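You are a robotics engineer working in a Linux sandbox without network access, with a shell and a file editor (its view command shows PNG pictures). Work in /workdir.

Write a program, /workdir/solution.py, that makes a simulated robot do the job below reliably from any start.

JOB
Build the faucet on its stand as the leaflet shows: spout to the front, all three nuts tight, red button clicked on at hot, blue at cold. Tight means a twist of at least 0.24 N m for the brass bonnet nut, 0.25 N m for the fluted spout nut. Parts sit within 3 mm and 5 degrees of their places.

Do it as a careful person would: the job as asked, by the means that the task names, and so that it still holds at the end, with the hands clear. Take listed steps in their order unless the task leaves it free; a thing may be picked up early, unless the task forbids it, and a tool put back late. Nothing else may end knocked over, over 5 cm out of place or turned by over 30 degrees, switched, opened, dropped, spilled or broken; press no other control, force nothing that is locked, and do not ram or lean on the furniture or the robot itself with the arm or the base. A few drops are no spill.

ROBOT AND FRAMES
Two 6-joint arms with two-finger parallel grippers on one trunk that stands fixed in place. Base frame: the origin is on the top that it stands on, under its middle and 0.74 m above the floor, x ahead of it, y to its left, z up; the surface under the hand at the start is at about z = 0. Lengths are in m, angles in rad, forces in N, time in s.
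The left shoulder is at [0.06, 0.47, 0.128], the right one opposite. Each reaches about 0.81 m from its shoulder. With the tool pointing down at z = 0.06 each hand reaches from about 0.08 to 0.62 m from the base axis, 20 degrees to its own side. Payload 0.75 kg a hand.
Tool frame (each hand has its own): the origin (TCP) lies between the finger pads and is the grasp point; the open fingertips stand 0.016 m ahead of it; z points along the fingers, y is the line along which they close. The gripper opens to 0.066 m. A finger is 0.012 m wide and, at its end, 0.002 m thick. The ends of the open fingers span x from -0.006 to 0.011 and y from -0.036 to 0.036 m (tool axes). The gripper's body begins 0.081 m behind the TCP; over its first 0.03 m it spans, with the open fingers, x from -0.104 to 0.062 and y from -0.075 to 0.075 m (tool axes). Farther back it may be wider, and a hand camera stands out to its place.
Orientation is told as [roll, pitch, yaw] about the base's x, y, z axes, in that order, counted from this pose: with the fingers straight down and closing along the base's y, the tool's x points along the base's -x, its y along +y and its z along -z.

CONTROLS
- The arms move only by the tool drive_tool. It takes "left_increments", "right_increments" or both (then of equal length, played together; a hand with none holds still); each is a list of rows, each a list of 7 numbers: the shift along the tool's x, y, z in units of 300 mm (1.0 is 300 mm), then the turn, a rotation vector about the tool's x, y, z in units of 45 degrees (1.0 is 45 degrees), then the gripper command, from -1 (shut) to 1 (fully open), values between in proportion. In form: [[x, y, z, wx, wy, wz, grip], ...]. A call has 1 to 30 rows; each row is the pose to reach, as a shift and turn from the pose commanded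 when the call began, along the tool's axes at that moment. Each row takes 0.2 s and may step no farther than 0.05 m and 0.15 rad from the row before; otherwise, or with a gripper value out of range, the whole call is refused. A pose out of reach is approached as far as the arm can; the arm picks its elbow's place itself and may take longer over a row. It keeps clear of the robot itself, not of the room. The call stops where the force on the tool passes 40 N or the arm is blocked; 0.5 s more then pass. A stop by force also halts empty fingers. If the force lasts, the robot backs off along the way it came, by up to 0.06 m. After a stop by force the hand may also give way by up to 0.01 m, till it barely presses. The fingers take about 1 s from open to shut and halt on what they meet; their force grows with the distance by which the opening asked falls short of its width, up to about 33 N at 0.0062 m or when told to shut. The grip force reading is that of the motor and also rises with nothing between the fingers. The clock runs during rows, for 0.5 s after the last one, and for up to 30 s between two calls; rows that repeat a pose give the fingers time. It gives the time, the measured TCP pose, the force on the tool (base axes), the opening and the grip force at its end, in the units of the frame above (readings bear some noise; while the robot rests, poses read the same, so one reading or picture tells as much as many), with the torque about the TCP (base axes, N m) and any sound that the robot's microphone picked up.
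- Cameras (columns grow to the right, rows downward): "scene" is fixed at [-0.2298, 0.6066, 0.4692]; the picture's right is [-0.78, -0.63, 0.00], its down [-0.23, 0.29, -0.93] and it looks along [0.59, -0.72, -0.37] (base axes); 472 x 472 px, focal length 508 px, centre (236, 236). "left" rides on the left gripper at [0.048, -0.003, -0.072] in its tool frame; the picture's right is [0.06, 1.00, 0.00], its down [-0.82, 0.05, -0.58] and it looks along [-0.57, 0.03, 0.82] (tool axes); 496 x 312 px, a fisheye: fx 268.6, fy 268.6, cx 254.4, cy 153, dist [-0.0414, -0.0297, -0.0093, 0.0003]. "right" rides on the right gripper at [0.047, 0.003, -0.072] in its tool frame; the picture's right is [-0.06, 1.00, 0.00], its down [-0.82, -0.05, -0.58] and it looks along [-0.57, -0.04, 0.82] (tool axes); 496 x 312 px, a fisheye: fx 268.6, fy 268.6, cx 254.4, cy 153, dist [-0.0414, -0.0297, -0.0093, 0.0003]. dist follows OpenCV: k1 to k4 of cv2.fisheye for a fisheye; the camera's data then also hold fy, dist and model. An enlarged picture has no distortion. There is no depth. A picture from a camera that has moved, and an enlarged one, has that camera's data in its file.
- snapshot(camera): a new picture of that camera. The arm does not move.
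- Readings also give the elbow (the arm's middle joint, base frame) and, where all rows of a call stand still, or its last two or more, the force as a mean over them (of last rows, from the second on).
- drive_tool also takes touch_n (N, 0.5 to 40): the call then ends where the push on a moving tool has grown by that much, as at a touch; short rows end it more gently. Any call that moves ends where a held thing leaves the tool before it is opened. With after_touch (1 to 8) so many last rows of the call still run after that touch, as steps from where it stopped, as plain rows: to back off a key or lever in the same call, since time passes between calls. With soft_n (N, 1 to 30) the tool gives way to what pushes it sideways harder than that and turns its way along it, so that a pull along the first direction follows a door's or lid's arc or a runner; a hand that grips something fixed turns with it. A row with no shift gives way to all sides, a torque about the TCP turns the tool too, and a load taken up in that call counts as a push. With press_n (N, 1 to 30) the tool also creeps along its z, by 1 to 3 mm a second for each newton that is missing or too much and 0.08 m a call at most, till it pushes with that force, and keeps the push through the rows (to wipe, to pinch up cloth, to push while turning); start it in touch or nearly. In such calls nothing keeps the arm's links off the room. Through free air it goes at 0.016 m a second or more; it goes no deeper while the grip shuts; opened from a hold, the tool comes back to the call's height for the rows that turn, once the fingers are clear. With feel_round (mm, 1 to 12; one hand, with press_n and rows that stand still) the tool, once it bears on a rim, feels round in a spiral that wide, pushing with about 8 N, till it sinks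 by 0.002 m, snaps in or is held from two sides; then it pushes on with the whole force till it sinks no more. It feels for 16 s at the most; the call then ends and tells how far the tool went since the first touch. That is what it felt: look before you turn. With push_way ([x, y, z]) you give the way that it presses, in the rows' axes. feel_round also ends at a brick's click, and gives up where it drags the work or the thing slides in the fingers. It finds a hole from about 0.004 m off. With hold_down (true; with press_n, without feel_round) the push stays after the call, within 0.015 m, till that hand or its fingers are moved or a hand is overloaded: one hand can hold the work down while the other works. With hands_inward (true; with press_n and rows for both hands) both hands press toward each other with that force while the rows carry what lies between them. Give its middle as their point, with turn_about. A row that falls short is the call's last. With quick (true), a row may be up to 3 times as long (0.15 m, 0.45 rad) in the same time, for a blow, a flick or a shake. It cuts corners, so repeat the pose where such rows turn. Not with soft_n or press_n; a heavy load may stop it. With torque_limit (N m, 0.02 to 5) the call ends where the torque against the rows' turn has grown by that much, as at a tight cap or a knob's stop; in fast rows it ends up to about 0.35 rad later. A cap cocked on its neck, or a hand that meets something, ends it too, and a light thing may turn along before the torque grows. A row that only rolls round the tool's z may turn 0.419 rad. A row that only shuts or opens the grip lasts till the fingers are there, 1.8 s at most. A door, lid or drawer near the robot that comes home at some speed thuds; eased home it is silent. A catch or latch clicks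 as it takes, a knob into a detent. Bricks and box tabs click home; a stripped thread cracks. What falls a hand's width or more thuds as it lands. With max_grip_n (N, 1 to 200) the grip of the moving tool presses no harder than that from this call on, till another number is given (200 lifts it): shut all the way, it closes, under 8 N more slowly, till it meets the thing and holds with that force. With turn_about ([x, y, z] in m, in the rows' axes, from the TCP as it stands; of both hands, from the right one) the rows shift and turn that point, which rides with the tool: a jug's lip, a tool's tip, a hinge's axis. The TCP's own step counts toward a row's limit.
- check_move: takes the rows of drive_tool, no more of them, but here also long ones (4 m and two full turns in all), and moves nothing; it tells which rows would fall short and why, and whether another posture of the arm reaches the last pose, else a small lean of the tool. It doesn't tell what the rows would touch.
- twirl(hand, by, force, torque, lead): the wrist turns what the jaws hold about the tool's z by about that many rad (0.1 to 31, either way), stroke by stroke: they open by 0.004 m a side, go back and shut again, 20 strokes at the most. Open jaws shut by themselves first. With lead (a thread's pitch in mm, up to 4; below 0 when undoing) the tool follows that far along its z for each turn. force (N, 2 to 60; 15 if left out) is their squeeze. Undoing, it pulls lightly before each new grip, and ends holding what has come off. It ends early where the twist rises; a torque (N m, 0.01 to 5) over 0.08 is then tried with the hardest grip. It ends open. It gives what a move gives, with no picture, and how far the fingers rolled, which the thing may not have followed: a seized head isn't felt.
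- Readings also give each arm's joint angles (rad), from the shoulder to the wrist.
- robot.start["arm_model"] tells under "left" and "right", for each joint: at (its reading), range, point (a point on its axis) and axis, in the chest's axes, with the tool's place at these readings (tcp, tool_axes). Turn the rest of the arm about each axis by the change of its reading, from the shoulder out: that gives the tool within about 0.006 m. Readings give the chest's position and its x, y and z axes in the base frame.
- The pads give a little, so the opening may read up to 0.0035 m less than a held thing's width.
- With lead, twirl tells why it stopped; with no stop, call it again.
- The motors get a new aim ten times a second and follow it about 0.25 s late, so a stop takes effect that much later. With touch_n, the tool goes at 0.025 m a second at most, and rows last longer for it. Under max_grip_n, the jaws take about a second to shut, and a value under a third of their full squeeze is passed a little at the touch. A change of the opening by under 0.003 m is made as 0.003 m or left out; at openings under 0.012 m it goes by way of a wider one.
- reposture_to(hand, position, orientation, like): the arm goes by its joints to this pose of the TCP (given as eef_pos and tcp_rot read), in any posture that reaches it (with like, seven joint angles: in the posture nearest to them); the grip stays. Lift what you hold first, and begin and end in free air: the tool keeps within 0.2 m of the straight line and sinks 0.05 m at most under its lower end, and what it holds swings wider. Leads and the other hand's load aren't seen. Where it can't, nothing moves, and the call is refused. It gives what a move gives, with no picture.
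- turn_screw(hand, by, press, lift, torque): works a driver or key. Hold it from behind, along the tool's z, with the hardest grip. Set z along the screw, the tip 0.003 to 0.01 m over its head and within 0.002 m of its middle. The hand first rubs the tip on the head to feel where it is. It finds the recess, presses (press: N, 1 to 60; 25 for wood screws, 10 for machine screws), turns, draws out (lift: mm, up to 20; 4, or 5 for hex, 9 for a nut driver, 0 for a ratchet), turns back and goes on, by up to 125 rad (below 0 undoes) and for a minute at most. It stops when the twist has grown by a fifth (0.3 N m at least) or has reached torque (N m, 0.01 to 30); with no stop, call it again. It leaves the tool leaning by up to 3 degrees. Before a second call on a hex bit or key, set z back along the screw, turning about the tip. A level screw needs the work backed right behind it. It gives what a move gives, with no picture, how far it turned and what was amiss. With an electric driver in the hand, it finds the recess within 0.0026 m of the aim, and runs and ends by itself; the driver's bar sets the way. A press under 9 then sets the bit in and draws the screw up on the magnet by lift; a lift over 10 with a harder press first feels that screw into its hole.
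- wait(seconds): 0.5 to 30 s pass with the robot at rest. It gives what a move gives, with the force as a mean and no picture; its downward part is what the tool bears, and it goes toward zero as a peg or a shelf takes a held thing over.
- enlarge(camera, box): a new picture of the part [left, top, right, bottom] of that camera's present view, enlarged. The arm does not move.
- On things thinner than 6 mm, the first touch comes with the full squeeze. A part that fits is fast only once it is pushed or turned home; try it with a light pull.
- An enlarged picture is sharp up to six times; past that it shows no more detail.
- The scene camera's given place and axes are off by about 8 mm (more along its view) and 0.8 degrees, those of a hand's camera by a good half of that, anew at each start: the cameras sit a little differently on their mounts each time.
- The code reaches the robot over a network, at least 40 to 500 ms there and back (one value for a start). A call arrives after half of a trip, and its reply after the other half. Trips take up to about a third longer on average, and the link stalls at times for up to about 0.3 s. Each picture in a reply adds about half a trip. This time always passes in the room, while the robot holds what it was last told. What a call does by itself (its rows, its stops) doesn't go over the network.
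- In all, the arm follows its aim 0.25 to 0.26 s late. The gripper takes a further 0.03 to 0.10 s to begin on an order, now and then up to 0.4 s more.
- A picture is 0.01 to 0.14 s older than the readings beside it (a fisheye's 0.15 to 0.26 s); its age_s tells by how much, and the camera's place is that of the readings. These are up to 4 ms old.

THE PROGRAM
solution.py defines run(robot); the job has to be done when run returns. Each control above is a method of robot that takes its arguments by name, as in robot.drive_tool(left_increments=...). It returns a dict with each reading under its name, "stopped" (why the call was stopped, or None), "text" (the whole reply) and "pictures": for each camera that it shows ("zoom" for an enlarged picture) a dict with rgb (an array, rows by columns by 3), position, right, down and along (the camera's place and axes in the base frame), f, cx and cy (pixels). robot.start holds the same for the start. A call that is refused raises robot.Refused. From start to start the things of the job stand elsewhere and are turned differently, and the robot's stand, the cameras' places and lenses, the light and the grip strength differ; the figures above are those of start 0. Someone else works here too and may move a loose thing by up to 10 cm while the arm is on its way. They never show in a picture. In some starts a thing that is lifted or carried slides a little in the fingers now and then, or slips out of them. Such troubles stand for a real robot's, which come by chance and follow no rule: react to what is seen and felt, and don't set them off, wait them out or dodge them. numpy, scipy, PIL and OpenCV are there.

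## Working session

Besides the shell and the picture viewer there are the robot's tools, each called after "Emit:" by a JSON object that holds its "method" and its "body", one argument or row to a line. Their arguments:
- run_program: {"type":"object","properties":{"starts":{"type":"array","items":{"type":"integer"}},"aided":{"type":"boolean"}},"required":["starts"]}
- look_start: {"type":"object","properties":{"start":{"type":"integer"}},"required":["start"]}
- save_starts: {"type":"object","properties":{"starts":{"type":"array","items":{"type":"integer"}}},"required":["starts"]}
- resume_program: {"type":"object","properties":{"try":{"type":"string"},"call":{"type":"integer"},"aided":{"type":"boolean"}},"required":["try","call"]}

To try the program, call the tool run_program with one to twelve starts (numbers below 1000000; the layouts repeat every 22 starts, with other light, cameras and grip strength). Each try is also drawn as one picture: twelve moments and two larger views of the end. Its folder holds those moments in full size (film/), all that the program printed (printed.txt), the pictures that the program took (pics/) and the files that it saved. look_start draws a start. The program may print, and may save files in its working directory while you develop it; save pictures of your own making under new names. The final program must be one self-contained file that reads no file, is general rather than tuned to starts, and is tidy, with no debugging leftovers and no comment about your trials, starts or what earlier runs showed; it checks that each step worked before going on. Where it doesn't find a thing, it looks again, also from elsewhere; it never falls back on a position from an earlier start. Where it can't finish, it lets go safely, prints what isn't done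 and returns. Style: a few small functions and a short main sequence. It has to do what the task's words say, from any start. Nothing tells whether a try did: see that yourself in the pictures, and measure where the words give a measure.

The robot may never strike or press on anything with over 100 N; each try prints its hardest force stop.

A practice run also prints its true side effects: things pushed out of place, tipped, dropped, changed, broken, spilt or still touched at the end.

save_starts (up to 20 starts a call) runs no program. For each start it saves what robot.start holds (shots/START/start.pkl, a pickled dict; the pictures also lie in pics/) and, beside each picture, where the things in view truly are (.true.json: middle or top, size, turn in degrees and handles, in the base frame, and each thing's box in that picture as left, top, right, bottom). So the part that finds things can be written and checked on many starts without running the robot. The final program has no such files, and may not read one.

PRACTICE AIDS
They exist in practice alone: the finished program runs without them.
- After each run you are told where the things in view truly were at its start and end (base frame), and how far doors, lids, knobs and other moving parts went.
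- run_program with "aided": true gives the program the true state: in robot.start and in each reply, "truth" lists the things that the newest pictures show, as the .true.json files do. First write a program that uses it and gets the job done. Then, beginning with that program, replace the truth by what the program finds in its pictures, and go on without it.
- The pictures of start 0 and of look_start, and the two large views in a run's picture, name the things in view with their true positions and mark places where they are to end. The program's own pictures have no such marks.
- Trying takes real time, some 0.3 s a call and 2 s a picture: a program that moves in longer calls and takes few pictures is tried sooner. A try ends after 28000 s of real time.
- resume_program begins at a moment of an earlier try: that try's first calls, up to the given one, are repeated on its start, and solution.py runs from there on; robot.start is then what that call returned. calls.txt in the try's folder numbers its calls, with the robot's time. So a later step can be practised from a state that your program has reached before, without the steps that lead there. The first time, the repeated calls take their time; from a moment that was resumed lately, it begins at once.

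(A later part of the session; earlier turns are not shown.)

View /workdir/v/a.png

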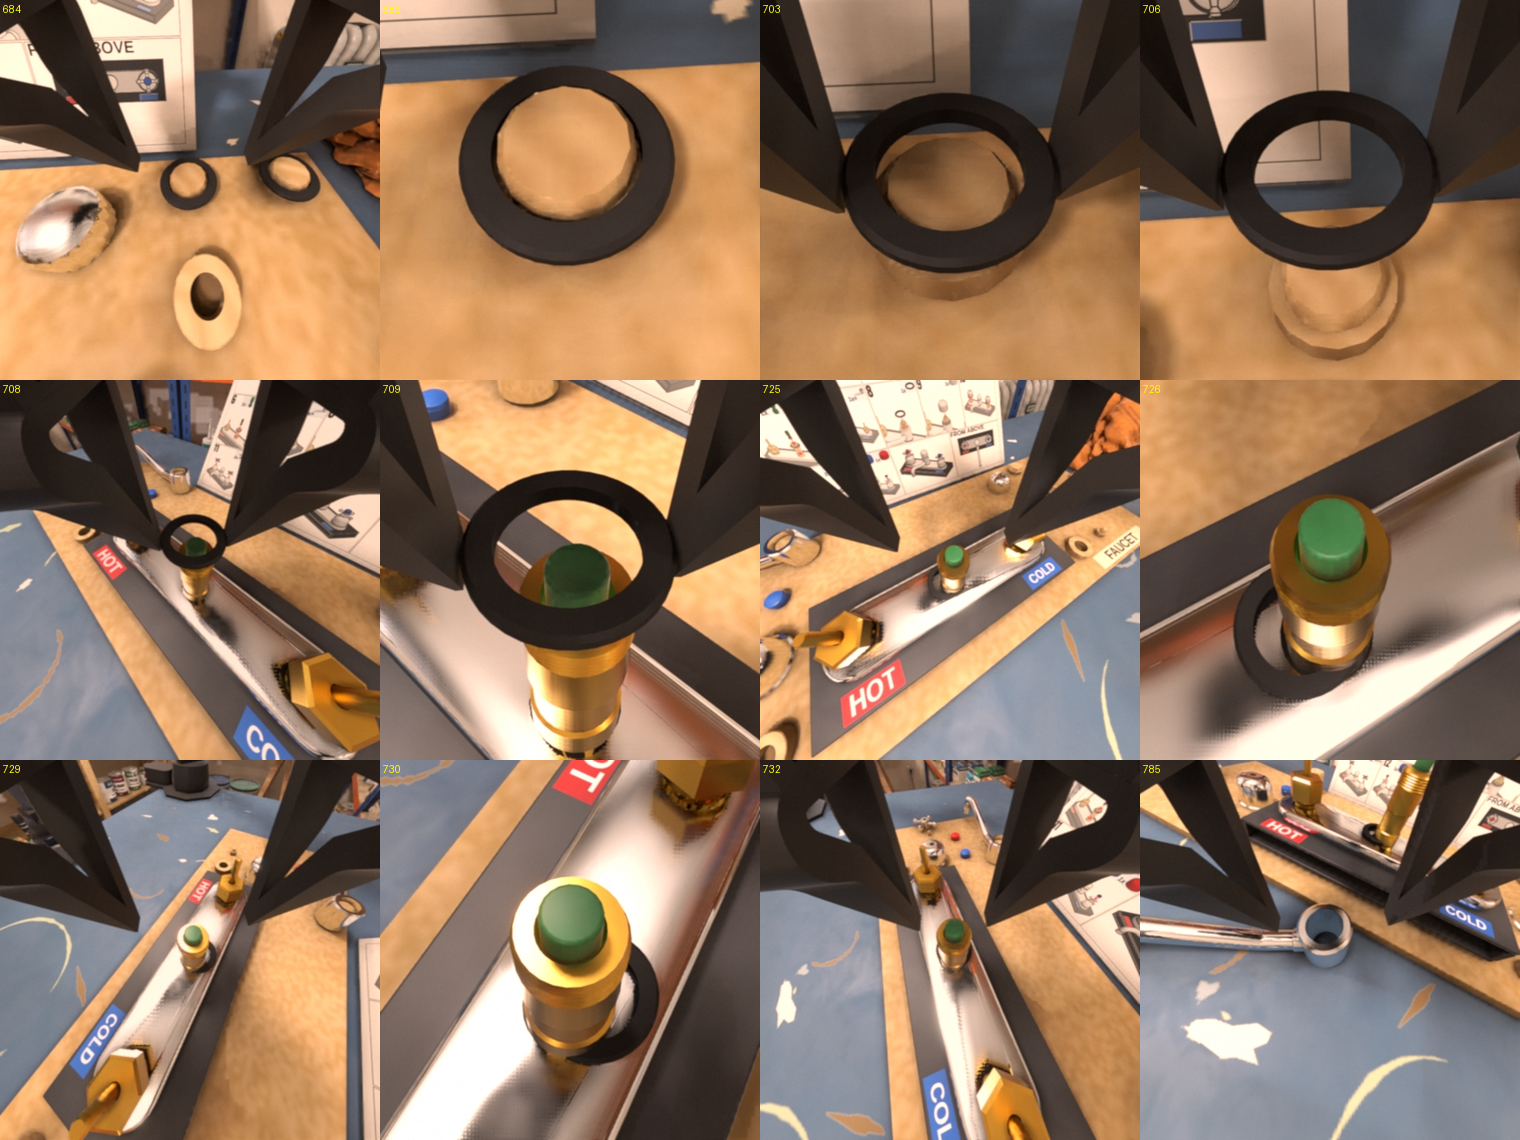

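```bash
cd /workdir; cat dev.py full.py mk.sh; cat src/d_parts.py
```

```text
# ---- development aids
import pickle, time, os, resource, traceback
np.set_printoptions(precision=2, suppress=True, linewidth=200)
_LOG = open('dev.log', 'w') if __name__ != 'lib' else None
def log(*a):
    print(*a, file=_LOG, flush=True)
_N = [0]
def keep(view, tag, **kw):
    _N[0] += 1
    name = 'k%03d_%s' % (_N[0], tag.replace(' ', ''))
    cv2.imwrite(name + '.png', view.rgb[..., ::-1].astype(np.uint8))
    pickle.dump(dict(f=view.f, centre=view.centre, camera=view.camera, clear=np.packbits(view.clear), **kw), open(name + '.pkl', 'wb'))
    return name
def mm(step):
    return np.r_[step[:3] * 1000, np.degrees(step[3:])].round(1)
def brief(p):
    return '(%.1f %.1f %.1f y%.0f t%.1f)' % (*p[:3, 3] * 1000, np.degrees(bearing(p[:, 0] if p[2, 2] > 0.5 else p[:, 2])), np.degrees(tilt(p)))
def brieft(p):
    return '(%.1f %.1f %.1f h%.0f l%.0f)' % (*p[:3, 3] * 1000, np.degrees(bearing(-p[:, 0])), 180 - np.degrees(tilt(p)))

class Spy:
    """Counts calls, logs texts."""
    def __init__(self, robot, n=0):
        self._r, self.n, self.start, self.Refused, self.truth, self.x0 = robot, n, robot.start, robot.Refused, robot.start.get('truth'), None
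    def __getattr__(self, name):
        f = getattr(self._r, name)
        def call(**kw):
            r = f(**kw); self.n += 1
            if r.get('truth'): self.truth = r['truth']
            extra = [l for l in r['text'].split('\n') if not l.startswith(('time', 'left_', 'right_', 'chest', 'truth', 'stops so far', 'left joints allow', 'right joints allow')) and name != 'enlarge']
            if extra: log('   #%d %s:' % (self.n, name), ' | '.join(extra)[:400])
            return r
        return call
def draw(view, shape, place):
    cam = invert(place) @ view.camera
    px = view.pixels(shape.outline(cam[:3, 3])[0], cam)
    im = np.ascontiguousarray(view.rgb.astype(np.uint8)[..., ::-1])
    for p in px[view.shows(px)]: cv2.circle(im, tuple(int(t) for t in np.round(p * 8)), 8, (0, 255, 0), -1, cv2.LINE_AA, 3)
    return im
def keep_fit(view, tag, shape, place, **kw):
    name = keep(view, tag, place=place, **kw); cv2.imwrite('o' + name[1:] + '.jpg', draw(view, shape, place)[::-1, ::-1]); return name[:4]

_NAMES = {'deck plate': 'plate', 'seal ring': 'seal ring', 'red button': 'red', 'blue button': 'blue', 'spout': 'swing', 'spout nut': 'spout nut', 'bonnet nut': 'bonnet'}
def truth(robot, tag, place):
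    """The true pose of the nearest such thing, relative to place."""
    if not getattr(robot, 'truth', None): return ''
    name = tag.split(' ', 1)[1]
    things = robot.truth['things'] if isinstance(robot.truth, dict) else robot.truth
    for t in things:
        if 'plate' in t['name'] and robot.x0 is None: robot.x0 = 0.289 if t['centre'][0] < 0.46 else 0.389
    if robot.x0 is None: return ''
    c = [t for t in things if _NAMES.get(name, name) in t['name']]
    if not c: return 'TRUE none'
    k = next(k for k in KINDS if k.name == name)
    mid = placed(place, (k.shape.cloud.min(0) + k.shape.cloud.max(0)) / 2)
    t = min(c, key=lambda t: np.linalg.norm(np.array(t['centre']) - [robot.x0, -0.08, 0] - mid))
    return 'TRUE d%s z%.0f y%.0f t%.0f' % (((np.array(t['centre']) - [robot.x0, -0.08, 0] - mid) * 1000).round(1), t['foot_top_z'][0] * 1000, t['yaw'] + 90, t['tilt'])

def checkpoint(bench, step):
    i = next(i for i, s in enumerate(STEPS) if s is step); robot = bench.hands[0].robot
    log('== STEP %d %s y=%.0f call %d t=%.0f %s cpu %.0f rss %.0f' % (i, step.kind.name, step.y * 1000, robot.n, max(h.reply['time'] for h in bench.hands), time.strftime('%H:%M:%S'), time.process_time(), resource.getrusage(0).ru_maxrss / 1024))
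    parts = lambda ps: [(p.kind.name, p.place) for p in ps]
    hands = [{k: ({a: b for a, b in v.items() if a != 'pictures'} if k == 'reply' else v) for k, v in h.__dict__.items() if k not in ('robot', 'chain', 'grip')} for h in bench.hands]
    pickle.dump(dict(hands=hands, chains=[h.chain.__dict__ for h in bench.hands], loose=parts(bench.loose), fitted=parts(bench.fitted), clutter=bench.clutter.astype(np.float16), busy=bench.busy and bench.busy.side, n=robot.n, x0=robot.x0), open('cp%02d.pkl' % i, 'wb'))

def restore(robot, path):
    d = pickle.load(open(path, 'rb')); robot = Spy(robot, d['n']); robot.x0 = d['x0']
    bench = Bench.__new__(Bench); hands = []
    for hd, cd in zip(d['hands'], d['chains']):
        h = Hand.__new__(Hand); h.__dict__.update(hd); h.grip = None; h.robot = robot; h.chain = Chain.__new__(Chain); h.chain.__dict__.update(cd); hands.append(h)
    kinds = {k.name: k for k in KINDS}
    bench.hands, bench.clutter = tuple(hands), d['clutter'].astype(float)
    bench.loose, bench.fitted = ([Part(kinds[n], p) for n, p in d[key]] for key in ('loose', 'fitted'))
    bench.busy = next((h for h in hands if h.side == d['busy']), None)
    bench.first_views, bench.near_post, bench.searches = [], False, 0
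    return bench

_TRACE = open('trace.log', 'w') if __name__ != 'lib' else None
_RAW = open('raw.pkl', 'wb') if __name__ != 'lib' else None
def trace_call(h, batch):
    t = h.tool
    print('#%d %s rows %d' % (h.robot.n, h.side[0], len(batch)), brieft(t), 'F', h.force.round(0), 'w %.1f/%.1f' % (h.width / MM, h.opening / MM), 'lag', ((batch[-1] - h.angles) * 1000).round(0), 'bias', (h.bias * 1000).round(0), 'dq', ((h.angles - getattr(h, '_q', h.angles)) * 1000).round(0), file=_TRACE, flush=True)
    pickle.dump(dict(n=h.robot.n, side=h.side, before=getattr(h, '_q', h.angles), order0=h.order, batch=np.array(batch), angles=h.angles, force=h.force, bias=h.bias, load=h.load and h.load.kind.name, stopped=h.reply['stopped']), _RAW); _RAW.flush()
    h._q = h.angles

def resume(path, first, last):
    def run(robot):
        bench = restore(robot, '/workdir/runs/%s/cp%02d.pkl' % (path, first))
        for step in STEPS[first:last + 1]:
            checkpoint(bench, step); do_step(bench, step)
            for part, earlier in zip(bench.fitted, STEPS):
                if part.kind is MAY_TURN.get(step.kind): set_straight(bench, part, earlier)
        bench.park()
    return run

# surveys of parallel tries take turns, to keep within this machine's memory
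import fcntl, ctypes
_init, _clutter = Survey.__init__, Survey.clutter
def _locked_init(self, views, lenient=False):
    self._lock = open('/tmp/survey%d.lock' % (os.getpid() % 2), 'w'); fcntl.flock(self._lock, fcntl.LOCK_EX); _init(self, views, lenient)
def _locked_clutter(self):
    out = _clutter(self)
    for v in self.views: v.grains.clear()
    self.tones = None; ctypes.CDLL('libc.so.6').malloc_trim(0); self._lock.close()
    return out
Survey.__init__, Survey.clutter = _locked_init, _locked_clutter

OFFSET, PEEK = np.zeros(6), False
def true_of(robot, name, near):
    things = robot.truth['things'] if isinstance(robot.truth, dict) else robot.truth
    c = [t for t in things if name in t['name']]
    if not c: return None
    t = min(c, key=lambda t: np.linalg.norm(np.array(t['centre']) - [robot.x0, -0.08, 0] - near))
    return ((np.array(t['centre']) - [robot.x0, -0.08, 0] - near * [1, 1, 0]) * 1000).round(1), 'yaw', t['yaw'], 'tilt', t['tilt']
def peek(hand, part):
    if not PEEK or not hand.robot.truth or part.kind is not seal_ring: return
    at = part.place[:3, 3] * [1, 1, 0] + 0.115 * UP
    log('   peek', keep(hand.close_up(at + RING.cloud, 8 * MM), 'peek')[:4], true_of(hand.robot, 'ring', at), brieft(hand.tool))

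# dev: the real program, but it gives up early when a step takes too many calls
import traceback
STEP_CALLS, ALL_CALLS = 420, 2000
_checkpoint, _mark = checkpoint, [0]
def checkpoint(bench, step):
    _mark[0] = bench.hands[0].robot.n; _checkpoint(bench, step)
_trace_call = trace_call
def trace_call(h, batch):
    _trace_call(h, batch)
    if h.robot.n - _mark[0] > STEP_CALLS or h.robot.n > ALL_CALLS: raise SystemError('too many calls')
_run = run
def run(robot):
    try:
        _run(robot)
    except Exception as e:
        log('  CRASH', traceback.format_exc()[-1500:]); print('CRASH', repr(e))
    log('== END', time.strftime('%H:%M:%S'))
#!/bin/bash
# usage: mk.sh [experiment.py]   dev build;  mk.sh final  strips the lines marked #D
cd /workdir; cat src/[a-z]_*.py dev.py > lib.py
if [ "$1" = final ]; then cat src/[a-z]_*.py | grep -v '#D$' > solution.py; else cat lib.py "$@" > solution.py; fi; python3 -m py_compile solution.py


# ---------------------------------------------------------------- the kinds of part
# A colour is a list of ranges of log(R/G), log(B/G) and log(G), in hundredths, against the board's wood.

CHROME = [((-32, 10, -90), (12, 46, 90))]
BRASS = [((-12, -150, -90), (30, -22, 90)), ((-26, 12, 10), (0, 42, 90))]
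WHITE = [((-28, 8, 5), (0, 42, 90))]
BLACK = [((-32, -8, -250), (16, 55, -72))]
BRICK = [((34, -6, -85), (72, 26, -15))]
GREEN = [((-110, -35, -100), (-45, 18, 45))]
RED = [((74, 12, -170), (160, 62, -40))]
BLUE = [((-110, 68, -110), (-46, 150, 10))]


@dataclass(frozen=True, eq=False)
class Grip:
    """How the fingers hold a part (mm and degrees, in the part's frame).

    They come down to the height low, opened to approach; told to close to shut, they rest at width, within give.
    """
    low: float
    approach: float
    width: float
    release: float
    shut: float = 0
    give: float = 3
    along: float = 0
    aside: float = 0
    spins: tuple = tuple(range(0, 360, 15))
    pitches: tuple = (0, 4, -4, 8, -8, 12, -12, 17, -17, 22, -22)
    rises: tuple = (0,)

    def tool(self, spin, pitch):
        """The tool's pose, with the fingertips' lower corner at the height low."""
        axes = pointing(spin * DEGREE, pitch * DEGREE)
        height = self.low + 4 * abs(np.cos(pitch * DEGREE)) + 5.5 * abs(np.sin(pitch * DEGREE))
        return pose((np.array([self.along, 0, height]) - axes @ [1.9, self.aside, 12]) * MM, axes)


@dataclass(frozen=True, eq=False)
class Kind:
    """A kind of part: how it looks and may lie about, and how the fingers fit it, press on its face, carry, turn and flip it.

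    It has its colour at the spots (mm), and its outline shows with at least that clarity.
    After a fall, it is looked for tipped by up to tips degrees. Laid down, it leans by droop degrees.
    """
    name: str
    shape: Shape
    colour: list
    spots: np.ndarray
    clarity: float
    grip: Grip
    face: Grip
    count: int = 1
    rests: tuple = (np.eye(4),)
    carry: Grip = None
    lever: Grip = None
    flip: Grip = None
    tips: float = 0
    droop: float = 0


def rests(yaws=(0,), pitch=0, height=0):
    """Poses in which a part may rest on a level top."""
    return tuple(pose(height * MM * UP, turn(yaw * DEGREE * UP) @ turn(pitch * DEGREE * LEFT)) for yaw in yaws)


def face(height, opening):
    """The fingertips set on a part's top, on both sides of what sticks out of it."""
    return Grip(height, opening, 0, opening + 9, pitches=(0, 4, 8, 12))


def every(degrees, first=0):
    return tuple(range(first, 360, degrees))


deck_plate = Kind('deck plate', PLATE, CHROME, clarity=0.3,
                  spots=np.array([(x, y, 12) for x in (-19, 19) for y in (-110, -40, 40, 110)]),
                  rests=rests(np.arange(-90, 90, 1.5)), face=face(14, 31),
                  grip=Grip(1.5, 66, 55, 66, spins=(90, 270)), carry=Grip(2.5, 26, 14, 26, aside=21, spins=(90, 270)))
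cartridge = Kind('cartridge', CARTRIDGE, WHITE, clarity=0.25, spots=circle(8, 25), count=2, tips=180, face=face(27, 13),
                 grip=Grip(30, 24, 7, 22), flip=Grip(30, 17, 7, 22, rises=(0, 9, 18, 26)))
gasket = Kind('gasket', GASKET, BRICK, clarity=0.3, spots=circle(8.5, 2.5), count=2, tips=90,
              rests=rests() + rests(height=8.4), face=face(2.5, 13), grip=Grip(-2, 37, 24, 36))
bonnet_nut = Kind('bonnet nut', BONNET, BRASS, clarity=0.25, spots=circle(10, 22), count=2, tips=180,
                  rests=rests(range(0, 60, 10)), face=face(22, 14),
                  grip=Grip(6, 46, 31, 46, spins=every(60)), flip=Grip(6, 48, 34, 48, give=5, spins=every(60, 30)))
diverter = Kind('diverter', DIVERTER, GREEN, clarity=0.15, spots=np.outer([21, 25, 29, 33], UP),
                rests=rests() + rests(every(10), 90, 6.5), face=face(36, 0),
                grip=Grip(24, 27, 11.5, 24), carry=Grip(28, 17.5, 11.5, 20))
seal_ring = Kind('seal ring', RING, BLACK, clarity=0.3, spots=circle(16.5, 4, 8), count=2,
                 rests=rests() + rests(height=8), face=face(4, 31), grip=Grip(-3, 52, 39, 50, shut=38.8, spins=every(30)))
spout = Kind('spout', SPOUT, CHROME, clarity=0.2,
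             spots=np.r_[circle(16, 42, 4), [(35, 0, 24), (60, 0, 30), (90, 0, 45), (120, 0, 60), (145, 0, 64)]],
             rests=sum((rests(every(2), pitch, pitch / 3) for pitch in (3, 7, 11, 15)), ()), droop=11, face=face(42, 31),
             grip=Grip(32.5, 54, 39.6, 54, spins=(90, 270), pitches=(0, 4, -4, 8, -8)),
             carry=Grip(17, 34, 15, 36, along=55, spins=(0, 180)), lever=Grip(38, 34, 15, 30, along=100, spins=(0, 180)))
spout_nut = Kind('spout nut', CAP, CHROME, clarity=0.28, spots=circle(9, 27), face=face(29, 0), grip=Grip(8, 52, 37, 50))
dome = Kind('dome', DOME, CHROME, clarity=0.35, spots=circle(13, 36), count=2, tips=180, face=face(37.7, 14),
            grip=Grip(10, 64, 49, 62), flip=Grip(10, 64, 50, 64, give=4.5))
BETWEEN_ARMS = Grip(5, 38, 23, 35, give=4, spins=every(90, 45))
handle = Kind('handle', HANDLE, CHROME, clarity=0.18, spots=np.r_[circle(26, 14, 4), circle(17, 13, 4)], count=2,
              rests=rests(range(0, 90, 6)), face=face(20, 12), grip=BETWEEN_ARMS, lever=BETWEEN_ARMS)
red_button = Kind('red button', BUTTON, RED, clarity=0.35, spots=circle(4, 12), face=face(13.5, 0), grip=Grip(3, 33, 19.6, 33))
blue_button = replace(red_button, name='blue button', colour=BLUE, clarity=0.25)

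# A ring stays round only in a light grip, in a firmer one while it is round the diverter, or held by its wall.
# It is not quite round, so a light grip holds only across some of its diameters.
RING_ON_PEG = [replace(seal_ring.grip, shut=shut, spins=every(30, spin))
               for spin, shut in ((0, 38.8), (0, 38.8), (0, 38.8), (7, 38.8), (23, 38.8), (15, 38.8), (11, 38.5), (19, 38.5))]
RING_ON_POST = replace(seal_ring.grip, shut=37.4, spins=every(15))
RING_BY_WALL = Grip(0.8, 17, 5.5, 12.5, aside=16, pitches=(0, 4, -4, 8, -8))

# The kinds that are surest to be known come first.
KINDS = (deck_plate, seal_ring, red_button, blue_button, gasket, diverter, cartridge, bonnet_nut, dome, handle, spout, spout_nut)


@dataclass(eq=False)
class Part:
    kind: Kind
    place: np.ndarray

    def cloud(self):
        return placed(self.place, self.kind.shape.cloud)

    def askew(self):
        """Whether it lies otherwise than its kind rests."""
        return min(abs(tilt(self.place) - tilt(rest)) for rest in self.kind.rests) > 0.05
```

```bash
cd /workdir; cat src/c_hand.py
```

```text
# ---------------------------------------------------------------- the arms

JOINTS = [0, 1, 3, 4, 5, 6]
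OPEN = 66 * MM
WRIST, REACH = 0.2, 0.596
TOUCH = 13  # N: more than the joints' friction shows in the force
STIFFNESS = np.array([200, 200, 320, 90, 70, 14.0])
PLAY = np.array([3, 17, 6.8, 2.5, 3, 3.3]) / 1000
SAG = np.array([0, 21, 6, 0, 0, 0]) / 1000
# One finger, from its pad's face outward (tool axes): as two convex pieces, and the edge of its tip.
FINGER = np.array([[[-3.8, -0.4, 16.8], [7.6, -0.4, 16.8], [-3.8, 2.8, 16.8], [7.6, 2.8, 16.8],
                    [-11, -0.4, -25], [19, -0.4, -25], [-11, 22, -25], [19, 22, -25]],
                   [[-11, 2, -20], [19, 2, -20], [-11, 22, -20], [19, 22, -20],
                    [-14, 2, -58], [19, 2, -58], [-14, 50, -50], [19, 50, -45]]]) * MM
FINGERTIP = np.array([[7, 0, 16.3], [-3.2, 0, 16.3], [-6.7, 0, -5]]) * MM


@lru_cache(None)
def gripper(opening):
    """Points on the fingers, the gripper's body and the camera, in the tool's frame; the fingertips come first."""
    fingers = [(x, sign * (opening / MM / 2 + y), 16.5 - back) for back in range(0, 97, 6) for sign in (1, -1)
               for x in np.linspace(max(-4 - 0.17 * back, -14), min(8 + 0.27 * back, 19), 5)
               for y in np.linspace(0, min(2.8 + 0.46 * back, 42), 3)]
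    body = [(x, y, z) for x in np.linspace(-104, 62, 15) for y in np.linspace(-75, 75, 13) for z in (-81, -115)]
    camera = [(x, y, z) for x in (32, 45, 58, 70) for y in (-22, -7, 7, 22) for z in (-60, -85)]
    return np.array(fingers + body + camera) * MM


class Chain:
    """An arm's kinematics as the motors tell them, in the base frame."""

    def __init__(self, start, side):
        model, chest = start['arm_model'][side], pose(start['chest position'], np.array(start['chest axes']).T)
        self.zero, self.range = np.array(model['at'])[JOINTS], np.array(model['range'])[JOINTS]
        self.points = placed(chest, np.array(model['point'])[JOINTS])
        self.axes = unit(np.array(model['axis'])[JOINTS] @ chest[:3, :3].T)
        self.tool = chest @ pose(model['tcp'], Rotation.from_matrix(np.array(model['tool_axes']).T).as_matrix())

    def forward(self, angles):
        """The tool's pose and the Jacobian."""
        moved, points, axes = np.eye(4), [], []
        for point, axis, angle in zip(self.points, self.axes, angles - self.zero):
            points.append(placed(moved, point))
            axes.append(moved[:3, :3] @ axis)
            rotation = turn(axis * angle)
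            moved = moved @ pose(point - rotation @ point, rotation)
        tool = moved @ self.tool
        return tool, np.vstack([np.cross(axes, tool[:3, 3] - np.array(points)).T, np.transpose(axes)])

    def inverse(self, goal, angles, forward=None):
        """Joint angles for a pose, or None where it is out of reach."""
        for _ in range(40):
            tool, jacobian = (forward or self.forward)(angles)
            miss = gap(tool, goal)
            if abs(miss).max() < 2e-5:
                return angles if abs(angles[5]) < self.range[5, 1] else None
            step = np.linalg.solve(jacobian.T @ jacobian + 1e-6 * np.eye(6), jacobian.T @ miss)
            angles = angles + step * min(1, 0.4 / abs(step).max())
            angles = np.r_[np.clip(angles[:5], *self.range[:5].T), wrapped(angles[5])]
        return None


class Hand:
    """An arm with its gripper and camera. It works in the kit's frame and learns its own errors.

    The errors are: joint offsets (0-5), sag (6-7), the camera's mount (8-13), the base's place (14-17),
    the board's slide under the stand (18-20) and a rest (21-26) that holds only near where it was seen.
    """

    SLIDE = np.array([0.5, 0.5, 1.5]) * MM
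    REST = np.array([0.7, 0.7, 0.7, 2, 2, 1.5]) * MM

    def __init__(self, robot, side):
        self.robot, self.side, self.chain = robot, side, Chain(robot.start, side)
        self.outward = 1 if side == 'left' else -1
        self.seat = self.mount = invert(self.chain.tool) @ camera_pose(robot.start['pictures'][side])
        self.lens = robot.start['pictures'][side]
        self.kit = np.eye(4)
        self.errors = np.zeros(27)
        self.doubt = spread(0.03, 0.015, 0.015, 0.05, 0.02, 0.05, 0.03, 0.03, [0.004] * 3, [0.006] * 3,
                            0.03, 0.03, 0.002, 0.08, self.SLIDE, self.REST)
        self.angles = self.order = self.chain.zero
        self.bias, self.old_bias, self.lessons, self.stop = np.zeros(6), np.zeros(6), 0, None
        self.opening, self.load, self.grip, self.snaps, self.mishaps = OPEN, None, None, 0, []
        self.note(robot.start)

    # ---- where the hand is

    def base(self, errors):
        return slid(*errors[18:21]) @ upright(*errors[14:18]) @ invert(self.kit)

    def camera(self, errors=None, angles=None):
        errors, angles = self.errors if errors is None else errors, self.angles if angles is None else angles
        forearm = 0.3 * np.cos(angles[1] + angles[2] - 1.37)
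        upper_arm = 0.306 * np.sin(angles[1] + 0.196)
        sag = np.array([0, errors[6] * (upper_arm + forearm - 0.45), errors[7] * (forearm - 0.3), 0, 0, 0])
        tool = self.base(errors) @ self.chain.forward(angles + errors[:6] + sag)[0]
        return nudged(tool, errors[21:]) @ nudged(self.mount, errors[8:14])

    def true_forward(self, angles):
        axes = self.base(self.errors)[:3, :3]
        return self.camera(angles=angles) @ invert(self.seat), np.kron(np.eye(2), axes) @ self.chain.forward(angles)[1]

    @property
    def tool(self):
        return self.true_forward(self.angles)[0]

    def angles_for(self, goal, near=None):
        return self.chain.inverse(goal, self.angles if near is None else near, self.true_forward)

    def reaches(self, goal):
        return self.angles_for(goal) is not None

    @property
    def shoulder(self):
        return placed(self.base(self.errors), self.chain.points[1])

    def arm(self, tool):
        """From the shoulder to the wrist, for a pose of the tool."""
        return placed(tool, -WRIST * UP) - self.shoulder

    def within_reach(self, tool):
        """The pose, drawn in toward the shoulder if need be."""
        arm = self.arm(tool)
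        excess = np.hypot(*arm[:2]) - np.sqrt(REACH ** 2 - arm[2] ** 2)
        return pose(tool[:3, 3] - max(excess, 0) * unit(arm * [1, 1, 0]), tool[:3, :3])

    def above(self, goal):
        return self.tool[2, 3] - goal[2, 3]

    def note(self, reply):
        """Takes in the readings of a reply."""
        self.reply, side = reply, self.side
        self.width, self.force = reply[side + '_width'], np.array(reply[side + '_wrist_force'])
        self.twist = reply[side + '_moment'][2]
        rotation = Rotation.from_euler('xyz', reply[side + '_tcp_rot']).as_matrix() @ pointing(0)
        self.arrive(pose(reply[side + '_eef_pos'], rotation), np.array(reply[side + '_joint angles'])[JOINTS])

    def arrive(self, tool, near):
        """Follows the hand to a read pose; the farther it went, the less of the local rest holds."""
        angles = self.chain.inverse(tool, near)
        angles = near if angles is None else angles
        keep = np.ones(27)
        keep[21:] = np.exp(-np.linalg.norm((angles - self.angles) * [1, 1, 0.6, 1, 0.6, 0.3]) / 0.6)
        self.errors = self.errors * keep
        self.doubt = self.doubt * np.outer(keep, keep) + np.diag(np.r_[np.zeros(21), self.REST ** 2] * (1 - keep ** 2))
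        self.angles = angles

    # ---- seeing

    def fingers(self):
        """The fingers' pieces in the camera's frame."""
        to_camera = invert(self.seat)
        return [placed(to_camera, (piece + [0, self.width / 2, 0]) * [1, sign, 1]) for piece in FINGER for sign in (1, -1)]

    def picture(self, box, hidden=()):
        picture = self.robot.enlarge(camera=self.side, box=[float(edge) for edge in box])['pictures']['zoom']
        return View(picture, self.camera(), [*self.fingers(), *hidden])

    def close_up(self, points, margin=10 * MM):
        """An enlarged picture of the points, as far as they lie round the fingers."""
        camera, lens = self.camera(), self.lens
        local = (points - camera[:3, 3]) @ camera[:3, :3]
        matrix = np.array([[lens['f'], 0, lens['cx']], [0, lens['fy'], lens['cy']], [0, 0, 1]])
        pixels = cv2.fisheye.projectPoints(local[None], np.zeros(3), np.zeros(3), matrix, np.array(lens['dist']))[0][0]
        margin *= lens['f'] / np.linalg.norm(local, axis=1).min()
        return self.picture([*np.clip(pixels.min(0) - margin, (100, 0), (370, 270)),
                             *np.clip(pixels.max(0) + margin, (140, 40), (410, 310))])

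    def locate(self):
        """Finds where the hand truly is from the kit's edges in a wide picture; returns that, or None if they did not show."""
        view = self.picture([60, 0, 450, 220], [placed(invert(self.seat), self.load.cloud())] if self.load else [])
        slide = self.errors[18:21]
        self.doubt[18:21, 18:21] += spread(self.SLIDE)

        def mismatch(errors):
            return np.r_[gap(view.camera, self.camera(errors)), errors[18:21] - slide]

        _, jacobian = slopes(lambda more: mismatch(self.errors + more), 27)
        for widening, least in ((1, 0.4), (9, 0.7)):
            rest = spread([0.2 * MM] * 3, [0.001] * 3, [0] * 3) * widening
            step, information, share = fit(view, kit_outline, lambda more: nudged(view.camera, more[:6]),
                                           jacobian @ self.doubt @ jacobian.T * widening + rest,
                                           bent=lambda points, more: with_board_slid(points, slide + more[6:]))
            if share > least:
                break
        else:
            log('  LOCATE FAILED %.2f' % share, keep(view, 'locate'))  #D
            return None
        if widening > 1 or np.linalg.norm(step[:3]) > 2.5 * MM or share < 0.55: log('   locate', widening, '%.2f' % share, mm(step[:6]))  #D
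        self.doubt[21:, 21:] += rest[:6, :6]
        doubt = jacobian @ self.doubt @ jacobian.T
        gain = self.doubt @ jacobian.T @ np.linalg.inv(doubt)
        self.doubt = self.doubt - gain @ (doubt - np.linalg.inv(np.linalg.inv(doubt) + information)) @ gain.T
        view.camera, slide = nudged(view.camera, step[:6]), slide + step[6:]
        for _ in range(3):
            self.errors = self.errors - gain @ mismatch(self.errors)
        return view

    def find_fingertips(self):
        """How well the open fingertips show, and how the camera sits by that."""
        view, guess = self.picture([120, 20, 390, 290]), nudged(self.mount, self.errors[8:14])
        view.clear[3:-3, 3:-3] = 1
        tips = [(FINGERTIP[::sign] + [0, self.width / 2, 0]) * [1, sign, 1] for sign in (1, -1)]
        outline = joined([(points, along, -0.6) for tip in tips for points, along in segments(tip, 0.5 * MM)])
        doubt = spread([2.5 * MM] * 3, 0.001, 0.001, 0.007)
        step, _, share = fit(view, lambda eye: outline, lambda more: nudged(guess, more), doubt)
        log('   tips %.2f' % share, mm(step))  #D
        return share, nudged(guess, step)

    # ---- moving

    def send(self, orders, **options):
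        """Drives through joint orders; tells whether nothing stopped it."""
        queue, haste = [], 3 if 'quick' in options else 1
        for before, order in zip([self.order, *orders], orders):
            step = gap(self.chain.forward(before)[0], self.chain.forward(order)[0])
            count = int(max(np.linalg.norm(step[:3]) / 0.044, np.linalg.norm(step[3:]) / 0.145) / haste) + 1
            queue += [before + (order - before) * (k + 1) / count for k in range(count)]
        for first in range(0, len(queue), 30):
            start, batch = invert(self.chain.forward(self.order)[0]), queue[first:first + 30]
            steps = [gap(np.eye(4), start @ self.chain.forward(order)[0]) for order in batch]
            rows = [[*map(float, step / ([0.3] * 3 + [np.pi / 4] * 3)), 2 * self.opening / OPEN - 1] for step in steps]
            self.note(self.robot.drive_tool(**{self.side + '_increments': rows}, **options))
            trace_call(self, batch)  #D
            self.order = batch[-1]
            self.snaps += 'snap' in self.reply['text'] or 'click' in self.reply['text']
            self.stop = self.reply['stopped'] or 'out of reach' in self.reply['text'] and 'the arm fell short'
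            if self.old_bias is None and (self.stop or self.force[2] > 2 * TOUCH):
                self.old_bias = np.clip(self.bias, -0.025, 0.025)
            if self.stop:
                self.order = self.angles
                return False
        return True

    def restate(self):
        """Sets the commanded pose anew, in free air: at the start and after a stop or a hard push it is known only roughly."""
        self.bias, self.old_bias = self.old_bias, None
        order = np.clip(self.angles + self.lead(self.angles), *self.chain.range.T)
        tool = self.chain.forward(order)[0]
        orientation = Rotation.from_matrix(tool[:3, :3] @ pointing(0).T).as_euler('xyz')
        before = self.tool  #D
        with suppress(self.robot.Refused):
            self.note(self.robot.reposture_to(hand=self.side, position=tool[:3, 3].tolist(), orientation=orientation.tolist(),
                                              like=np.insert(order, 2, 0).tolist()))
            self.order = order
        log('   restate', mm(gap(before, self.tool)), self.force, self.order is order)  #D

    def learn(self, angles, shares):
        """Makes up for a share of how far the hand has ended from joint angles, along and about each axis."""
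        jacobian = self.chain.forward(angles)[1]
        self.bias = np.clip(self.bias + np.linalg.solve(jacobian, shares * (jacobian @ (angles - self.angles))), -0.06, 0.06)

    def lead(self, angles, way=np.zeros(6), press=0):
        """How far the order has to run ahead of joints that turn that way while the hand presses down."""
        lever = self.chain.forward(angles)[1][2]
        lead = self.bias - SAG + way * PLAY - press * lever / STIFFNESS
        lead[1] += (lever[1] + 0.4) * (0.035 - 0.027 * way[1])
        return lead

    def follow(self, path, press=None, way=np.zeros(6), **options):
        """Goes through joint angles. In free air (no press) it learns from how far it ends off."""
        orders, last = [], self.angles
        for angles in path:
            turning = abs(angles - last) > 5e-4
            way, last = np.where(turning, np.sign(angles - last), way), np.where(turning, angles, last)
            orders.append(np.clip(last + self.lead(last, way, press or 0), *self.chain.range.T))
        done = self.send([(self.order + orders[0]) / 2, *orders, orders[-1]], **options)
        if done and press is None and self.force[2] < TOUCH:
            self.lessons += 1
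            self.learn(last, np.maximum([0.3, 0.3, 0.5, 0.5, 0.5, 0.3], 1 / self.lessons))
        return done

    def path(self, goals, pace):
        """Joint angles along straight lines through the poses."""
        start, path = self.tool, [self.angles]
        for goal in goals:
            step = gap(start, goal)
            count = int(max(np.linalg.norm(step[:3]) / pace, np.linalg.norm(step[3:]) / 0.11)) + 1
            for k in range(count):
                path.append(self.angles_for(nudged(start, step * (k + 1) / count), path[-1]))
                if path[-1] is None:
                    raise Trouble('a place is out of reach')
            start = goal
        return path[1:]

    def move(self, *goals, pace=30 * MM, press=None):
        if not self.follow(self.path(goals, pace), press):
            raise Trouble(f'the {self.side} hand was stopped: {self.stop}')

    def settle(self, goal, slack):
        """Goes to a pose gently, and again while it ends too high or more than slack to the side; a touch from below ends it."""
        trace = []  #D
        for _ in range(8):
            self.move(goal, pace=4 * MM)
            trace.append('%.1f/%.1f' % (np.linalg.norm(gap(goal, self.tool)[:2]) / MM, self.above(goal) / MM))  #D
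            if self.force[2] > TOUCH or self.above(goal) < 0.8 * MM and np.linalg.norm(gap(goal, self.tool)[:2]) < slack:
                break
        log('   settle', *trace)  #D

    def inch(self, aim, most, way=1, clear=np.inf):
        """Steps down (or up) to just past aim, or until most newtons move the hand no farther.

        Down to the height clear above aim it is free, and steers for the line through aim.
        """
        push, snaps, step = 0, self.snaps, 3 * MM
        trace = []  #D
        while push <= most + 8 * (way * self.force[2] < most + 4) and way * self.above(aim) > -2 * MM and self.snaps == snaps:
            height = self.above(aim)
            angles = self.path([raised(aim, height - way * step)], 1)[-1]
            order = angles + self.lead(angles, way * self.downward(), way * push)
            if not self.send([(self.order + order) / 2, order]):
                self.check_stop()
                break
            if self.above(aim) > clear:
                self.learn(angles, np.array([0.4, 0.4, 0, 0, 0, 0]))
            gone = way * (height - self.above(aim))
            trace.append('%.1f/%.0f' % (self.above(aim) / MM, self.force[2]) + ('~%.1f' % (np.linalg.norm(gap(aim, self.tool)[:2]) / MM)) * int(clear < 1))  #D
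            push = max(0, push + 4 * (gone < step / 2) - 2 * (gone > 1.5 * step))
            if self.force[2] > 32 and gone < 0.6 * MM:
                break
        if trace: log('   sink' if way > 0 else '   up', most, ' '.join(trace if len(trace) < 8 else trace[:2] + ['..'] + trace[-4:]), mm(gap(aim, self.tool))[:2])  #D

    def check_stop(self):
        """A stop by force is no trouble while pressing; any other is."""
        if 'force' not in self.stop:
            raise Trouble(f'the {self.side} hand was stopped: {self.stop}')

    def rise(self, height, pace=5 * MM):
        self.move(self.within_reach(raised(self.tool, height)), pace=pace, press=0)

    def jaws(self, opening):
        self.opening = opening
        self.send([self.order])
        self.send([self.order] * 2)

    def holding(self):
        """Whether the fingers are as far apart as their grip on the load should leave them."""
        return abs(self.width - self.opening) > MM and abs(self.width / MM - self.grip.width) < self.grip.give

    def downward(self):
        """The way that the joints turn when the hand sinks."""
        return np.clip(2 * np.linalg.solve(self.true_forward(self.angles)[1], [0, 0, -1, 0, 0, 0]), -1, 1)
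```

```bash
cd /workdir; cat src/f_bench.py
```

```text
DESCENT = np.array([50, 35, 22, 12, 8, 5, 2.5, 0]) * MM


class Bench:
    """The two hands, and what they know of the things on the bench."""

    def __init__(self, robot):
        self.hands = Hand(robot, 'right'), Hand(robot, 'left')
        self.loose, self.fitted, self.clutter = [], [], np.zeros(X.shape)
        self.first_views, self.searches, self.busy, self.near_post = [], 0, None, False

    @property
    def snaps(self):
        return sum(hand.snaps for hand in self.hands)

    def lying_about(self, kind):
        return [part for part in self.loose if part.kind is kind]

    def heights(self, without=None):
        clouds = [part.cloud() for part in self.loose + self.fitted if part is not without]
        return np.maximum.reduce([FLOOR, LEAFLET, relief(np.vstack([POSTS, *clouds]))])

    def top(self, place):
        """The height of a post with what is on it."""
        return self.heights()[np.hypot(X - place[0, 3], Y - place[1, 3]) < 15 * MM].max()

    def rooms(self, part, place=None):
        """What surely, and what may be in the way of the fingers that handle a part; a post at the place is not."""
        heights = self.heights(without=part)
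        if place is not None and relief(POSTS)[cells(place[:3, 3])]:
            heights[np.hypot(X - place[0, 3], Y - place[1, 3]) < 24 * MM] = 0
        return Room(heights), Room(np.maximum(heights, self.clutter * ~footprint(part, 6 * MM)))

    def nearest_hand(self, place):
        return min(self.hands, key=lambda hand: np.linalg.norm(place[:3, 3] - hand.shoulder))

    def park(self):
        if self.busy:
            self.travel(self.busy, pose([-0.05, 0.39 * self.busy.outward, 0.26], pointing(-0.5 * self.busy.outward)))
        self.busy = None

    def travel(self, hand, goal):
        """Takes a hand to a pose, over whatever lies between and with the other hand out of the way."""
        if self.busy is not hand:
            self.park()
        self.busy, origin, goal = hand, hand.tool, hand.within_reach(goal)
        end, stretch = hand.angles_for(goal), gap(origin, goal)[:3]
        if end is None:
            raise Trouble('a place is out of reach')
        room = Room(np.maximum(np.maximum(self.heights(), self.clutter), 85 * MM))
        body = np.vstack([gripper(hand.opening), *([hand.load.cloud()] if hand.load else [])])
        shares = np.linspace(0, 1, 2 + int(max(np.linalg.norm(stretch) / 0.025, abs(end - hand.angles).max() / 0.1)))
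        way = [pose(origin[:3, 3] + share * stretch, hand.true_forward(hand.angles + share * (end - hand.angles))[0][:3, :3])
               for share in shares]
        lifts = np.array([max(room.lift(placed(tool, body)), 0) + 12 * MM for tool in way])
        lifts = (lifts - 0.5 * abs(shares[:, None] - shares) * np.linalg.norm(stretch[:2])).max(1)
        way = [*map(raised, way, lifts), *(raised(goal, height) for height in DESCENT[DESCENT <= lifts[-1]])]
        if hand.old_bias is not None:
            hand.rise(lifts[0] + 10 * MM, pace=20 * MM)
            hand.restate()
        hand.move(*map(hand.within_reach, way))

    def look_from(self, hand, x, y, z, inward, lean=0):
        """A located view from the hand's own side of the bench, or None."""
        hand.opening = OPEN
        self.travel(hand, pose([x, y * hand.outward, z], pointing(-inward * hand.outward, lean)))
        return hand.locate()


# ---------------------------------------------------------------- getting to know the bench

def find_stand(bench):
    right, left = bench.hands
    right.restate()
    left.restate()
    left.move(pose([0.22, 0.33, 0.27], pointing(-0.5)))
    for x, y, yaw in ((0.33, -0.15, 0), (0.25, -0.1, 0), (0.3, -0.2, 0.5), (0.3, -0.05, -0.5)):
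        right.move(pose([x, y, 0.28], pointing(yaw)))
        kit = find_kit(right.picture([20, 0, 490, 200]))
        if kit is not None:
            right.kit = left.kit = kit
            return
    raise Trouble('the stand is nowhere to be seen')


def calibrate(bench):
    """Lets each hand learn its errors from the kit, and where its fingertips are."""
    base = np.zeros(4)
    for hand in bench.hands:
        hand.errors[14:18], sightings = base, []
        views = [bench.look_from(hand, 0, *where)
                 for where in ((0.2, 0.22, 0), (0.2, 0.22, 0.7), (0.28, 0.2, 1.5), (0.2, 0.17, 0.3, 0.35))]
        for where in ((0.28, 0.14, 0.5), (0.25, 0.16, -0.5), (0.25, 0.14, 1, 0.3), (0.22, 0.14, 0), (0.3, 0.17, 0.2)):
            if sum(share > 0.75 for share, _ in sightings) < 2:
                views.append(bench.look_from(hand, 0, *where))
                sightings.append(hand.find_fingertips())
        share, hand.seat = max(sightings, key=FIRST)
        if share < 0.5 or sum(view is not None for view in views) < 3:
            raise Trouble(f'the {hand.side} hand cannot find its bearings')
        base = hand.errors[14:18]


VIEWPOINTS = ((0, 0.17, 0, 0), (0.03, 0.17, 1.2, 0.2), (0.02, 0.27, 1.57, 0), (0.02, 0.38, 1.57, 0), (0.08, 0.28, 0, 0.1),
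              (-0.02, 0.27, -0.3, 0), (-0.12, 0.24, 0, 0))


def list_parts(bench, views, wanted):
    """Lists the loose parts that the views show. Since the first views, one of the wanted kind may have fallen."""
    seen, bench.loose = Survey(views, lenient=bench.searches % 2), []
    free, heights = (LEAFLET == 0) & (swollen(relief(POSTS), 2 * MM) == 0), bench.heights()
    for kind in KINDS:
        missing = kind.count - sum(part.kind is kind for part in bench.fitted)
        bench.loose += seen.find(kind, missing, free) if missing else []
    if wanted.tips and bench.first_views and (fallen := seen.fallen(wanted, bench.first_views, heights)):
        covered = footprint(fallen, 4 * MM)
        bench.loose = [fallen, *(part for part in bench.loose if not covered[cells(part.place[:3, 3])])]
    bench.clutter, bench.first_views, bench.searches = seen.clutter(), bench.first_views or views, bench.searches + 1
    for view in views:
        view.grains.clear()


def survey(bench, wanted):
    """Finds the parts that are still to be fitted; it looks again from elsewhere while the wanted kind is missing."""
    views = []
    for back, out in ((0, 0), (-0.07, -0.06), (0.03, 0.06)):
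        for hand in sorted(bench.hands, key=lambda hand: hand is not bench.busy):
            views += [bench.look_from(hand, x + back, y + out, 0.19, inward, lean) for x, y, inward, lean in VIEWPOINTS]
        for view in filter(None, views[-14:]): keep(view, 'wide')  #D
        list_parts(bench, [view for view in views if view], wanted)
        if bench.lying_about(wanted):
            return
    raise Trouble(f'no {wanted.name} is to be seen')


# ---------------------------------------------------------------- planning

GRAZING = 100


@dataclass
class Carry:
    """A way to take a part to a goal; hold is the tool's pose in the part's frame."""
    hand: Hand
    part: Part
    grip: Grip
    hold: np.ndarray
    goal: np.ndarray


def effort(hand, tool, above, opening, rooms, easy_roll=1.3):
    """How awkward it is for a hand to come down by so much to a pose; infinite where it cannot."""
    arm, lean = hand.arm(raised(tool, above)), np.pi - tilt(tool)
    stretch = np.linalg.norm(arm)
    if stretch > 0.592 or np.hypot(*arm[:2]) < 0.17 or lean > 1.2:
        return np.inf
    points = np.vstack([placed(tool, gripper(opening)), placed(raised(tool, above / 2), gripper(OPEN))])
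    sure, likely = (room.clearance(points) for room in rooms)
    roll = wrapped(bearing(-tool[:, 0]) - bearing(arm))
    costs = np.array([(12 - sure) / 4, (12 - likely) / 8, max(stretch - 0.56, 0) / 0.015, roll / easy_roll])
    mishaps = sum(abs(tool - other)[:3, :3].max() < 0.3 and abs(tool - other)[:2, 3].max() < 20 * MM for other in hand.mishaps)
    return costs @ costs + lean / 0.12 + 4 * mishaps + GRAZING * (sure < 0) if sure > -4 else np.inf


def holds(part, grip):
    """Each way for the fingers to take the part where it lies, with how far the floor keeps them up."""
    tipped = tilt(part.place) / DEGREE
    pitches = grip.pitches if tipped < 14 else np.outer(tipped - np.arange(-7.5, 55, 7.5), (1, -1)).flat
    for rise, pitch, spin in product(grip.rises, pitches, grip.spins):
        tool = part.place @ raised(grip.tool(spin, pitch), rise * MM)
        tips = placed(tool, gripper(grip.approach * MM)[:30])
        lift = max((KERBS[cells(tips)] + 0.8 * MM - tips[:, 2]).max(), 0)
        if abs(tool[2, 1]) < 0.25 and lift < 7 * MM:
            yield invert(part.place) @ raised(tool, lift), lift


def plan(bench, part, grip, goals, above, least=np.inf):
    """The least awkward way to bring a part down by so much to one of the goals (each with a cost), or None.

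    A light grip closes across the arm's direction, where the hand is steadiest.
    """
    if not goals:
        return None
    rooms, there, easy_roll = bench.rooms(part, part.place), bench.rooms(part, goals[0][1]), 0.3 if grip.shut else 1.3
    takes = [(effort(hand, part.place @ hold, 55 * MM, grip.approach * MM, rooms, easy_roll) + lift / (2 * MM), hand, hold)
             for hold, lift in holds(part, grip) for hand in bench.hands]
    best = None
    for take, hand, hold in sorted(takes, key=FIRST):
        for extra, goal in goals:
            if take + extra >= least:
                break
            if tilt(goal) > 1:
                goal = goal @ upright(0, 0, 0, -bearing(hold[:, 2]))
            total = take + extra + effort(hand, raised(goal @ hold, 4 * MM), above, grip.release * MM, there)
            if total < least and all(hand.reaches(place @ hold) for place in (part.place, goal, raised(goal, above))):
                least, best = total, Carry(hand, part, grip, hold, goal)
    if best: log('  plan', part.kind.name, best.hand.side, '%.1f' % least, brieft(part.place @ best.hold), '->', brieft(best.goal @ best.hold))  #D
    return best


def hover(bench, hand, part, grip, hold):
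    """Brings a hand over a part on its post, with the fingers ready."""
    tool, hand.opening = part.place @ hold, OPEN * 0.6
    bench.travel(hand, raised(tool, max(bench.top(part.place) + 26 * MM - tool[2, 3], 25 * MM)))
    hand.locate()
    hand.jaws(grip.approach * MM)
    hand.settle(hand.within_reach(raised(tool, hand.above(tool) - 5 * MM)), 0.8 * MM)


def come_over(bench, part, grip):
    """The same for the handiest hand; gives that hand and its pose in the part's frame."""
    rooms = bench.rooms(part, part.place)
    options = [(effort(hand, part.place @ hold, 25 * MM, grip.approach * MM, rooms)
                + (np.linalg.norm(gap(hand.tool, part.place @ hold)[3:]) if hand is bench.busy else 4), hand, hold)
               for hold, _ in holds(part, grip) for hand in bench.hands]
    cost, hand, hold = min(options, key=FIRST)
    if cost == np.inf:
        raise Trouble(f'the {part.kind.name} cannot be reached on its post')
    hover(bench, hand, part, grip, hold)
    return hand, hold


def lays(part):
    """The ways to lay a part down: the cost, the rest, and poses of the tool that would take it up again."""
    kind, grip = part.kind, part.kind.grip
    tools = [grip.tool(spin, 0) for spin in grip.spins[::3] + grip.spins[-1:]]
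    ways = [(0, rest, tools) for rest in rests(range(0, 360, 30), kind.droop, kind.droop / 3)]
    if tilt(part.place) > 1:
        tools, radius = [grip.tool(0, 52), grip.tool(180, -52)], kind.shape.cloud[:, 0].max() / MM
        ways += [(25 if part.askew() else -25, rest, tools) for rest in rests(range(0, 360, 40), 90, radius)]
    return ways


def free_places(bench, part, seat):
    """Where a part can be laid down, each place with what it costs to take it to its seat from there."""
    taken = (np.maximum(bench.heights(), bench.clutter) > FLOOR) | ON_STAND
    barred = (swollen(taken, 22 * MM) > 0) | (swollen(FLOOR, 12 * MM) + swollen(-FLOOR, 12 * MM) > 0)
    kind, hand, rooms, ways, places = part.kind, bench.nearest_hand(seat), bench.rooms(part), lays(part), []
    for spot in lattice(0.3, 0.015, BACK, LEFT):
        if -0.18 < spot[0] < 0.15 and placed(hand.kit, spot)[0] > 0.15 and not barred[cells(spot)]:
            cost = None
            for extra, rest, tools in ways:
                goal = raised(pose(spot), FLOOR[cells(spot)]) @ rest
                if not barred[cells(placed(goal, kind.shape.cloud[::15]))].any():
                    if cost is None or not kind.shape.round or tilt(rest) > 1:
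                        cost = min(effort(hand, raised(goal @ tool, 4 * MM), 55 * MM, kind.grip.approach * MM, rooms)
                                   for tool in tools)
                    places.append((cost + extra + np.linalg.norm(gap(goal, seat)[:2]) / 0.04, goal))
    return sorted(places, key=FIRST)
```

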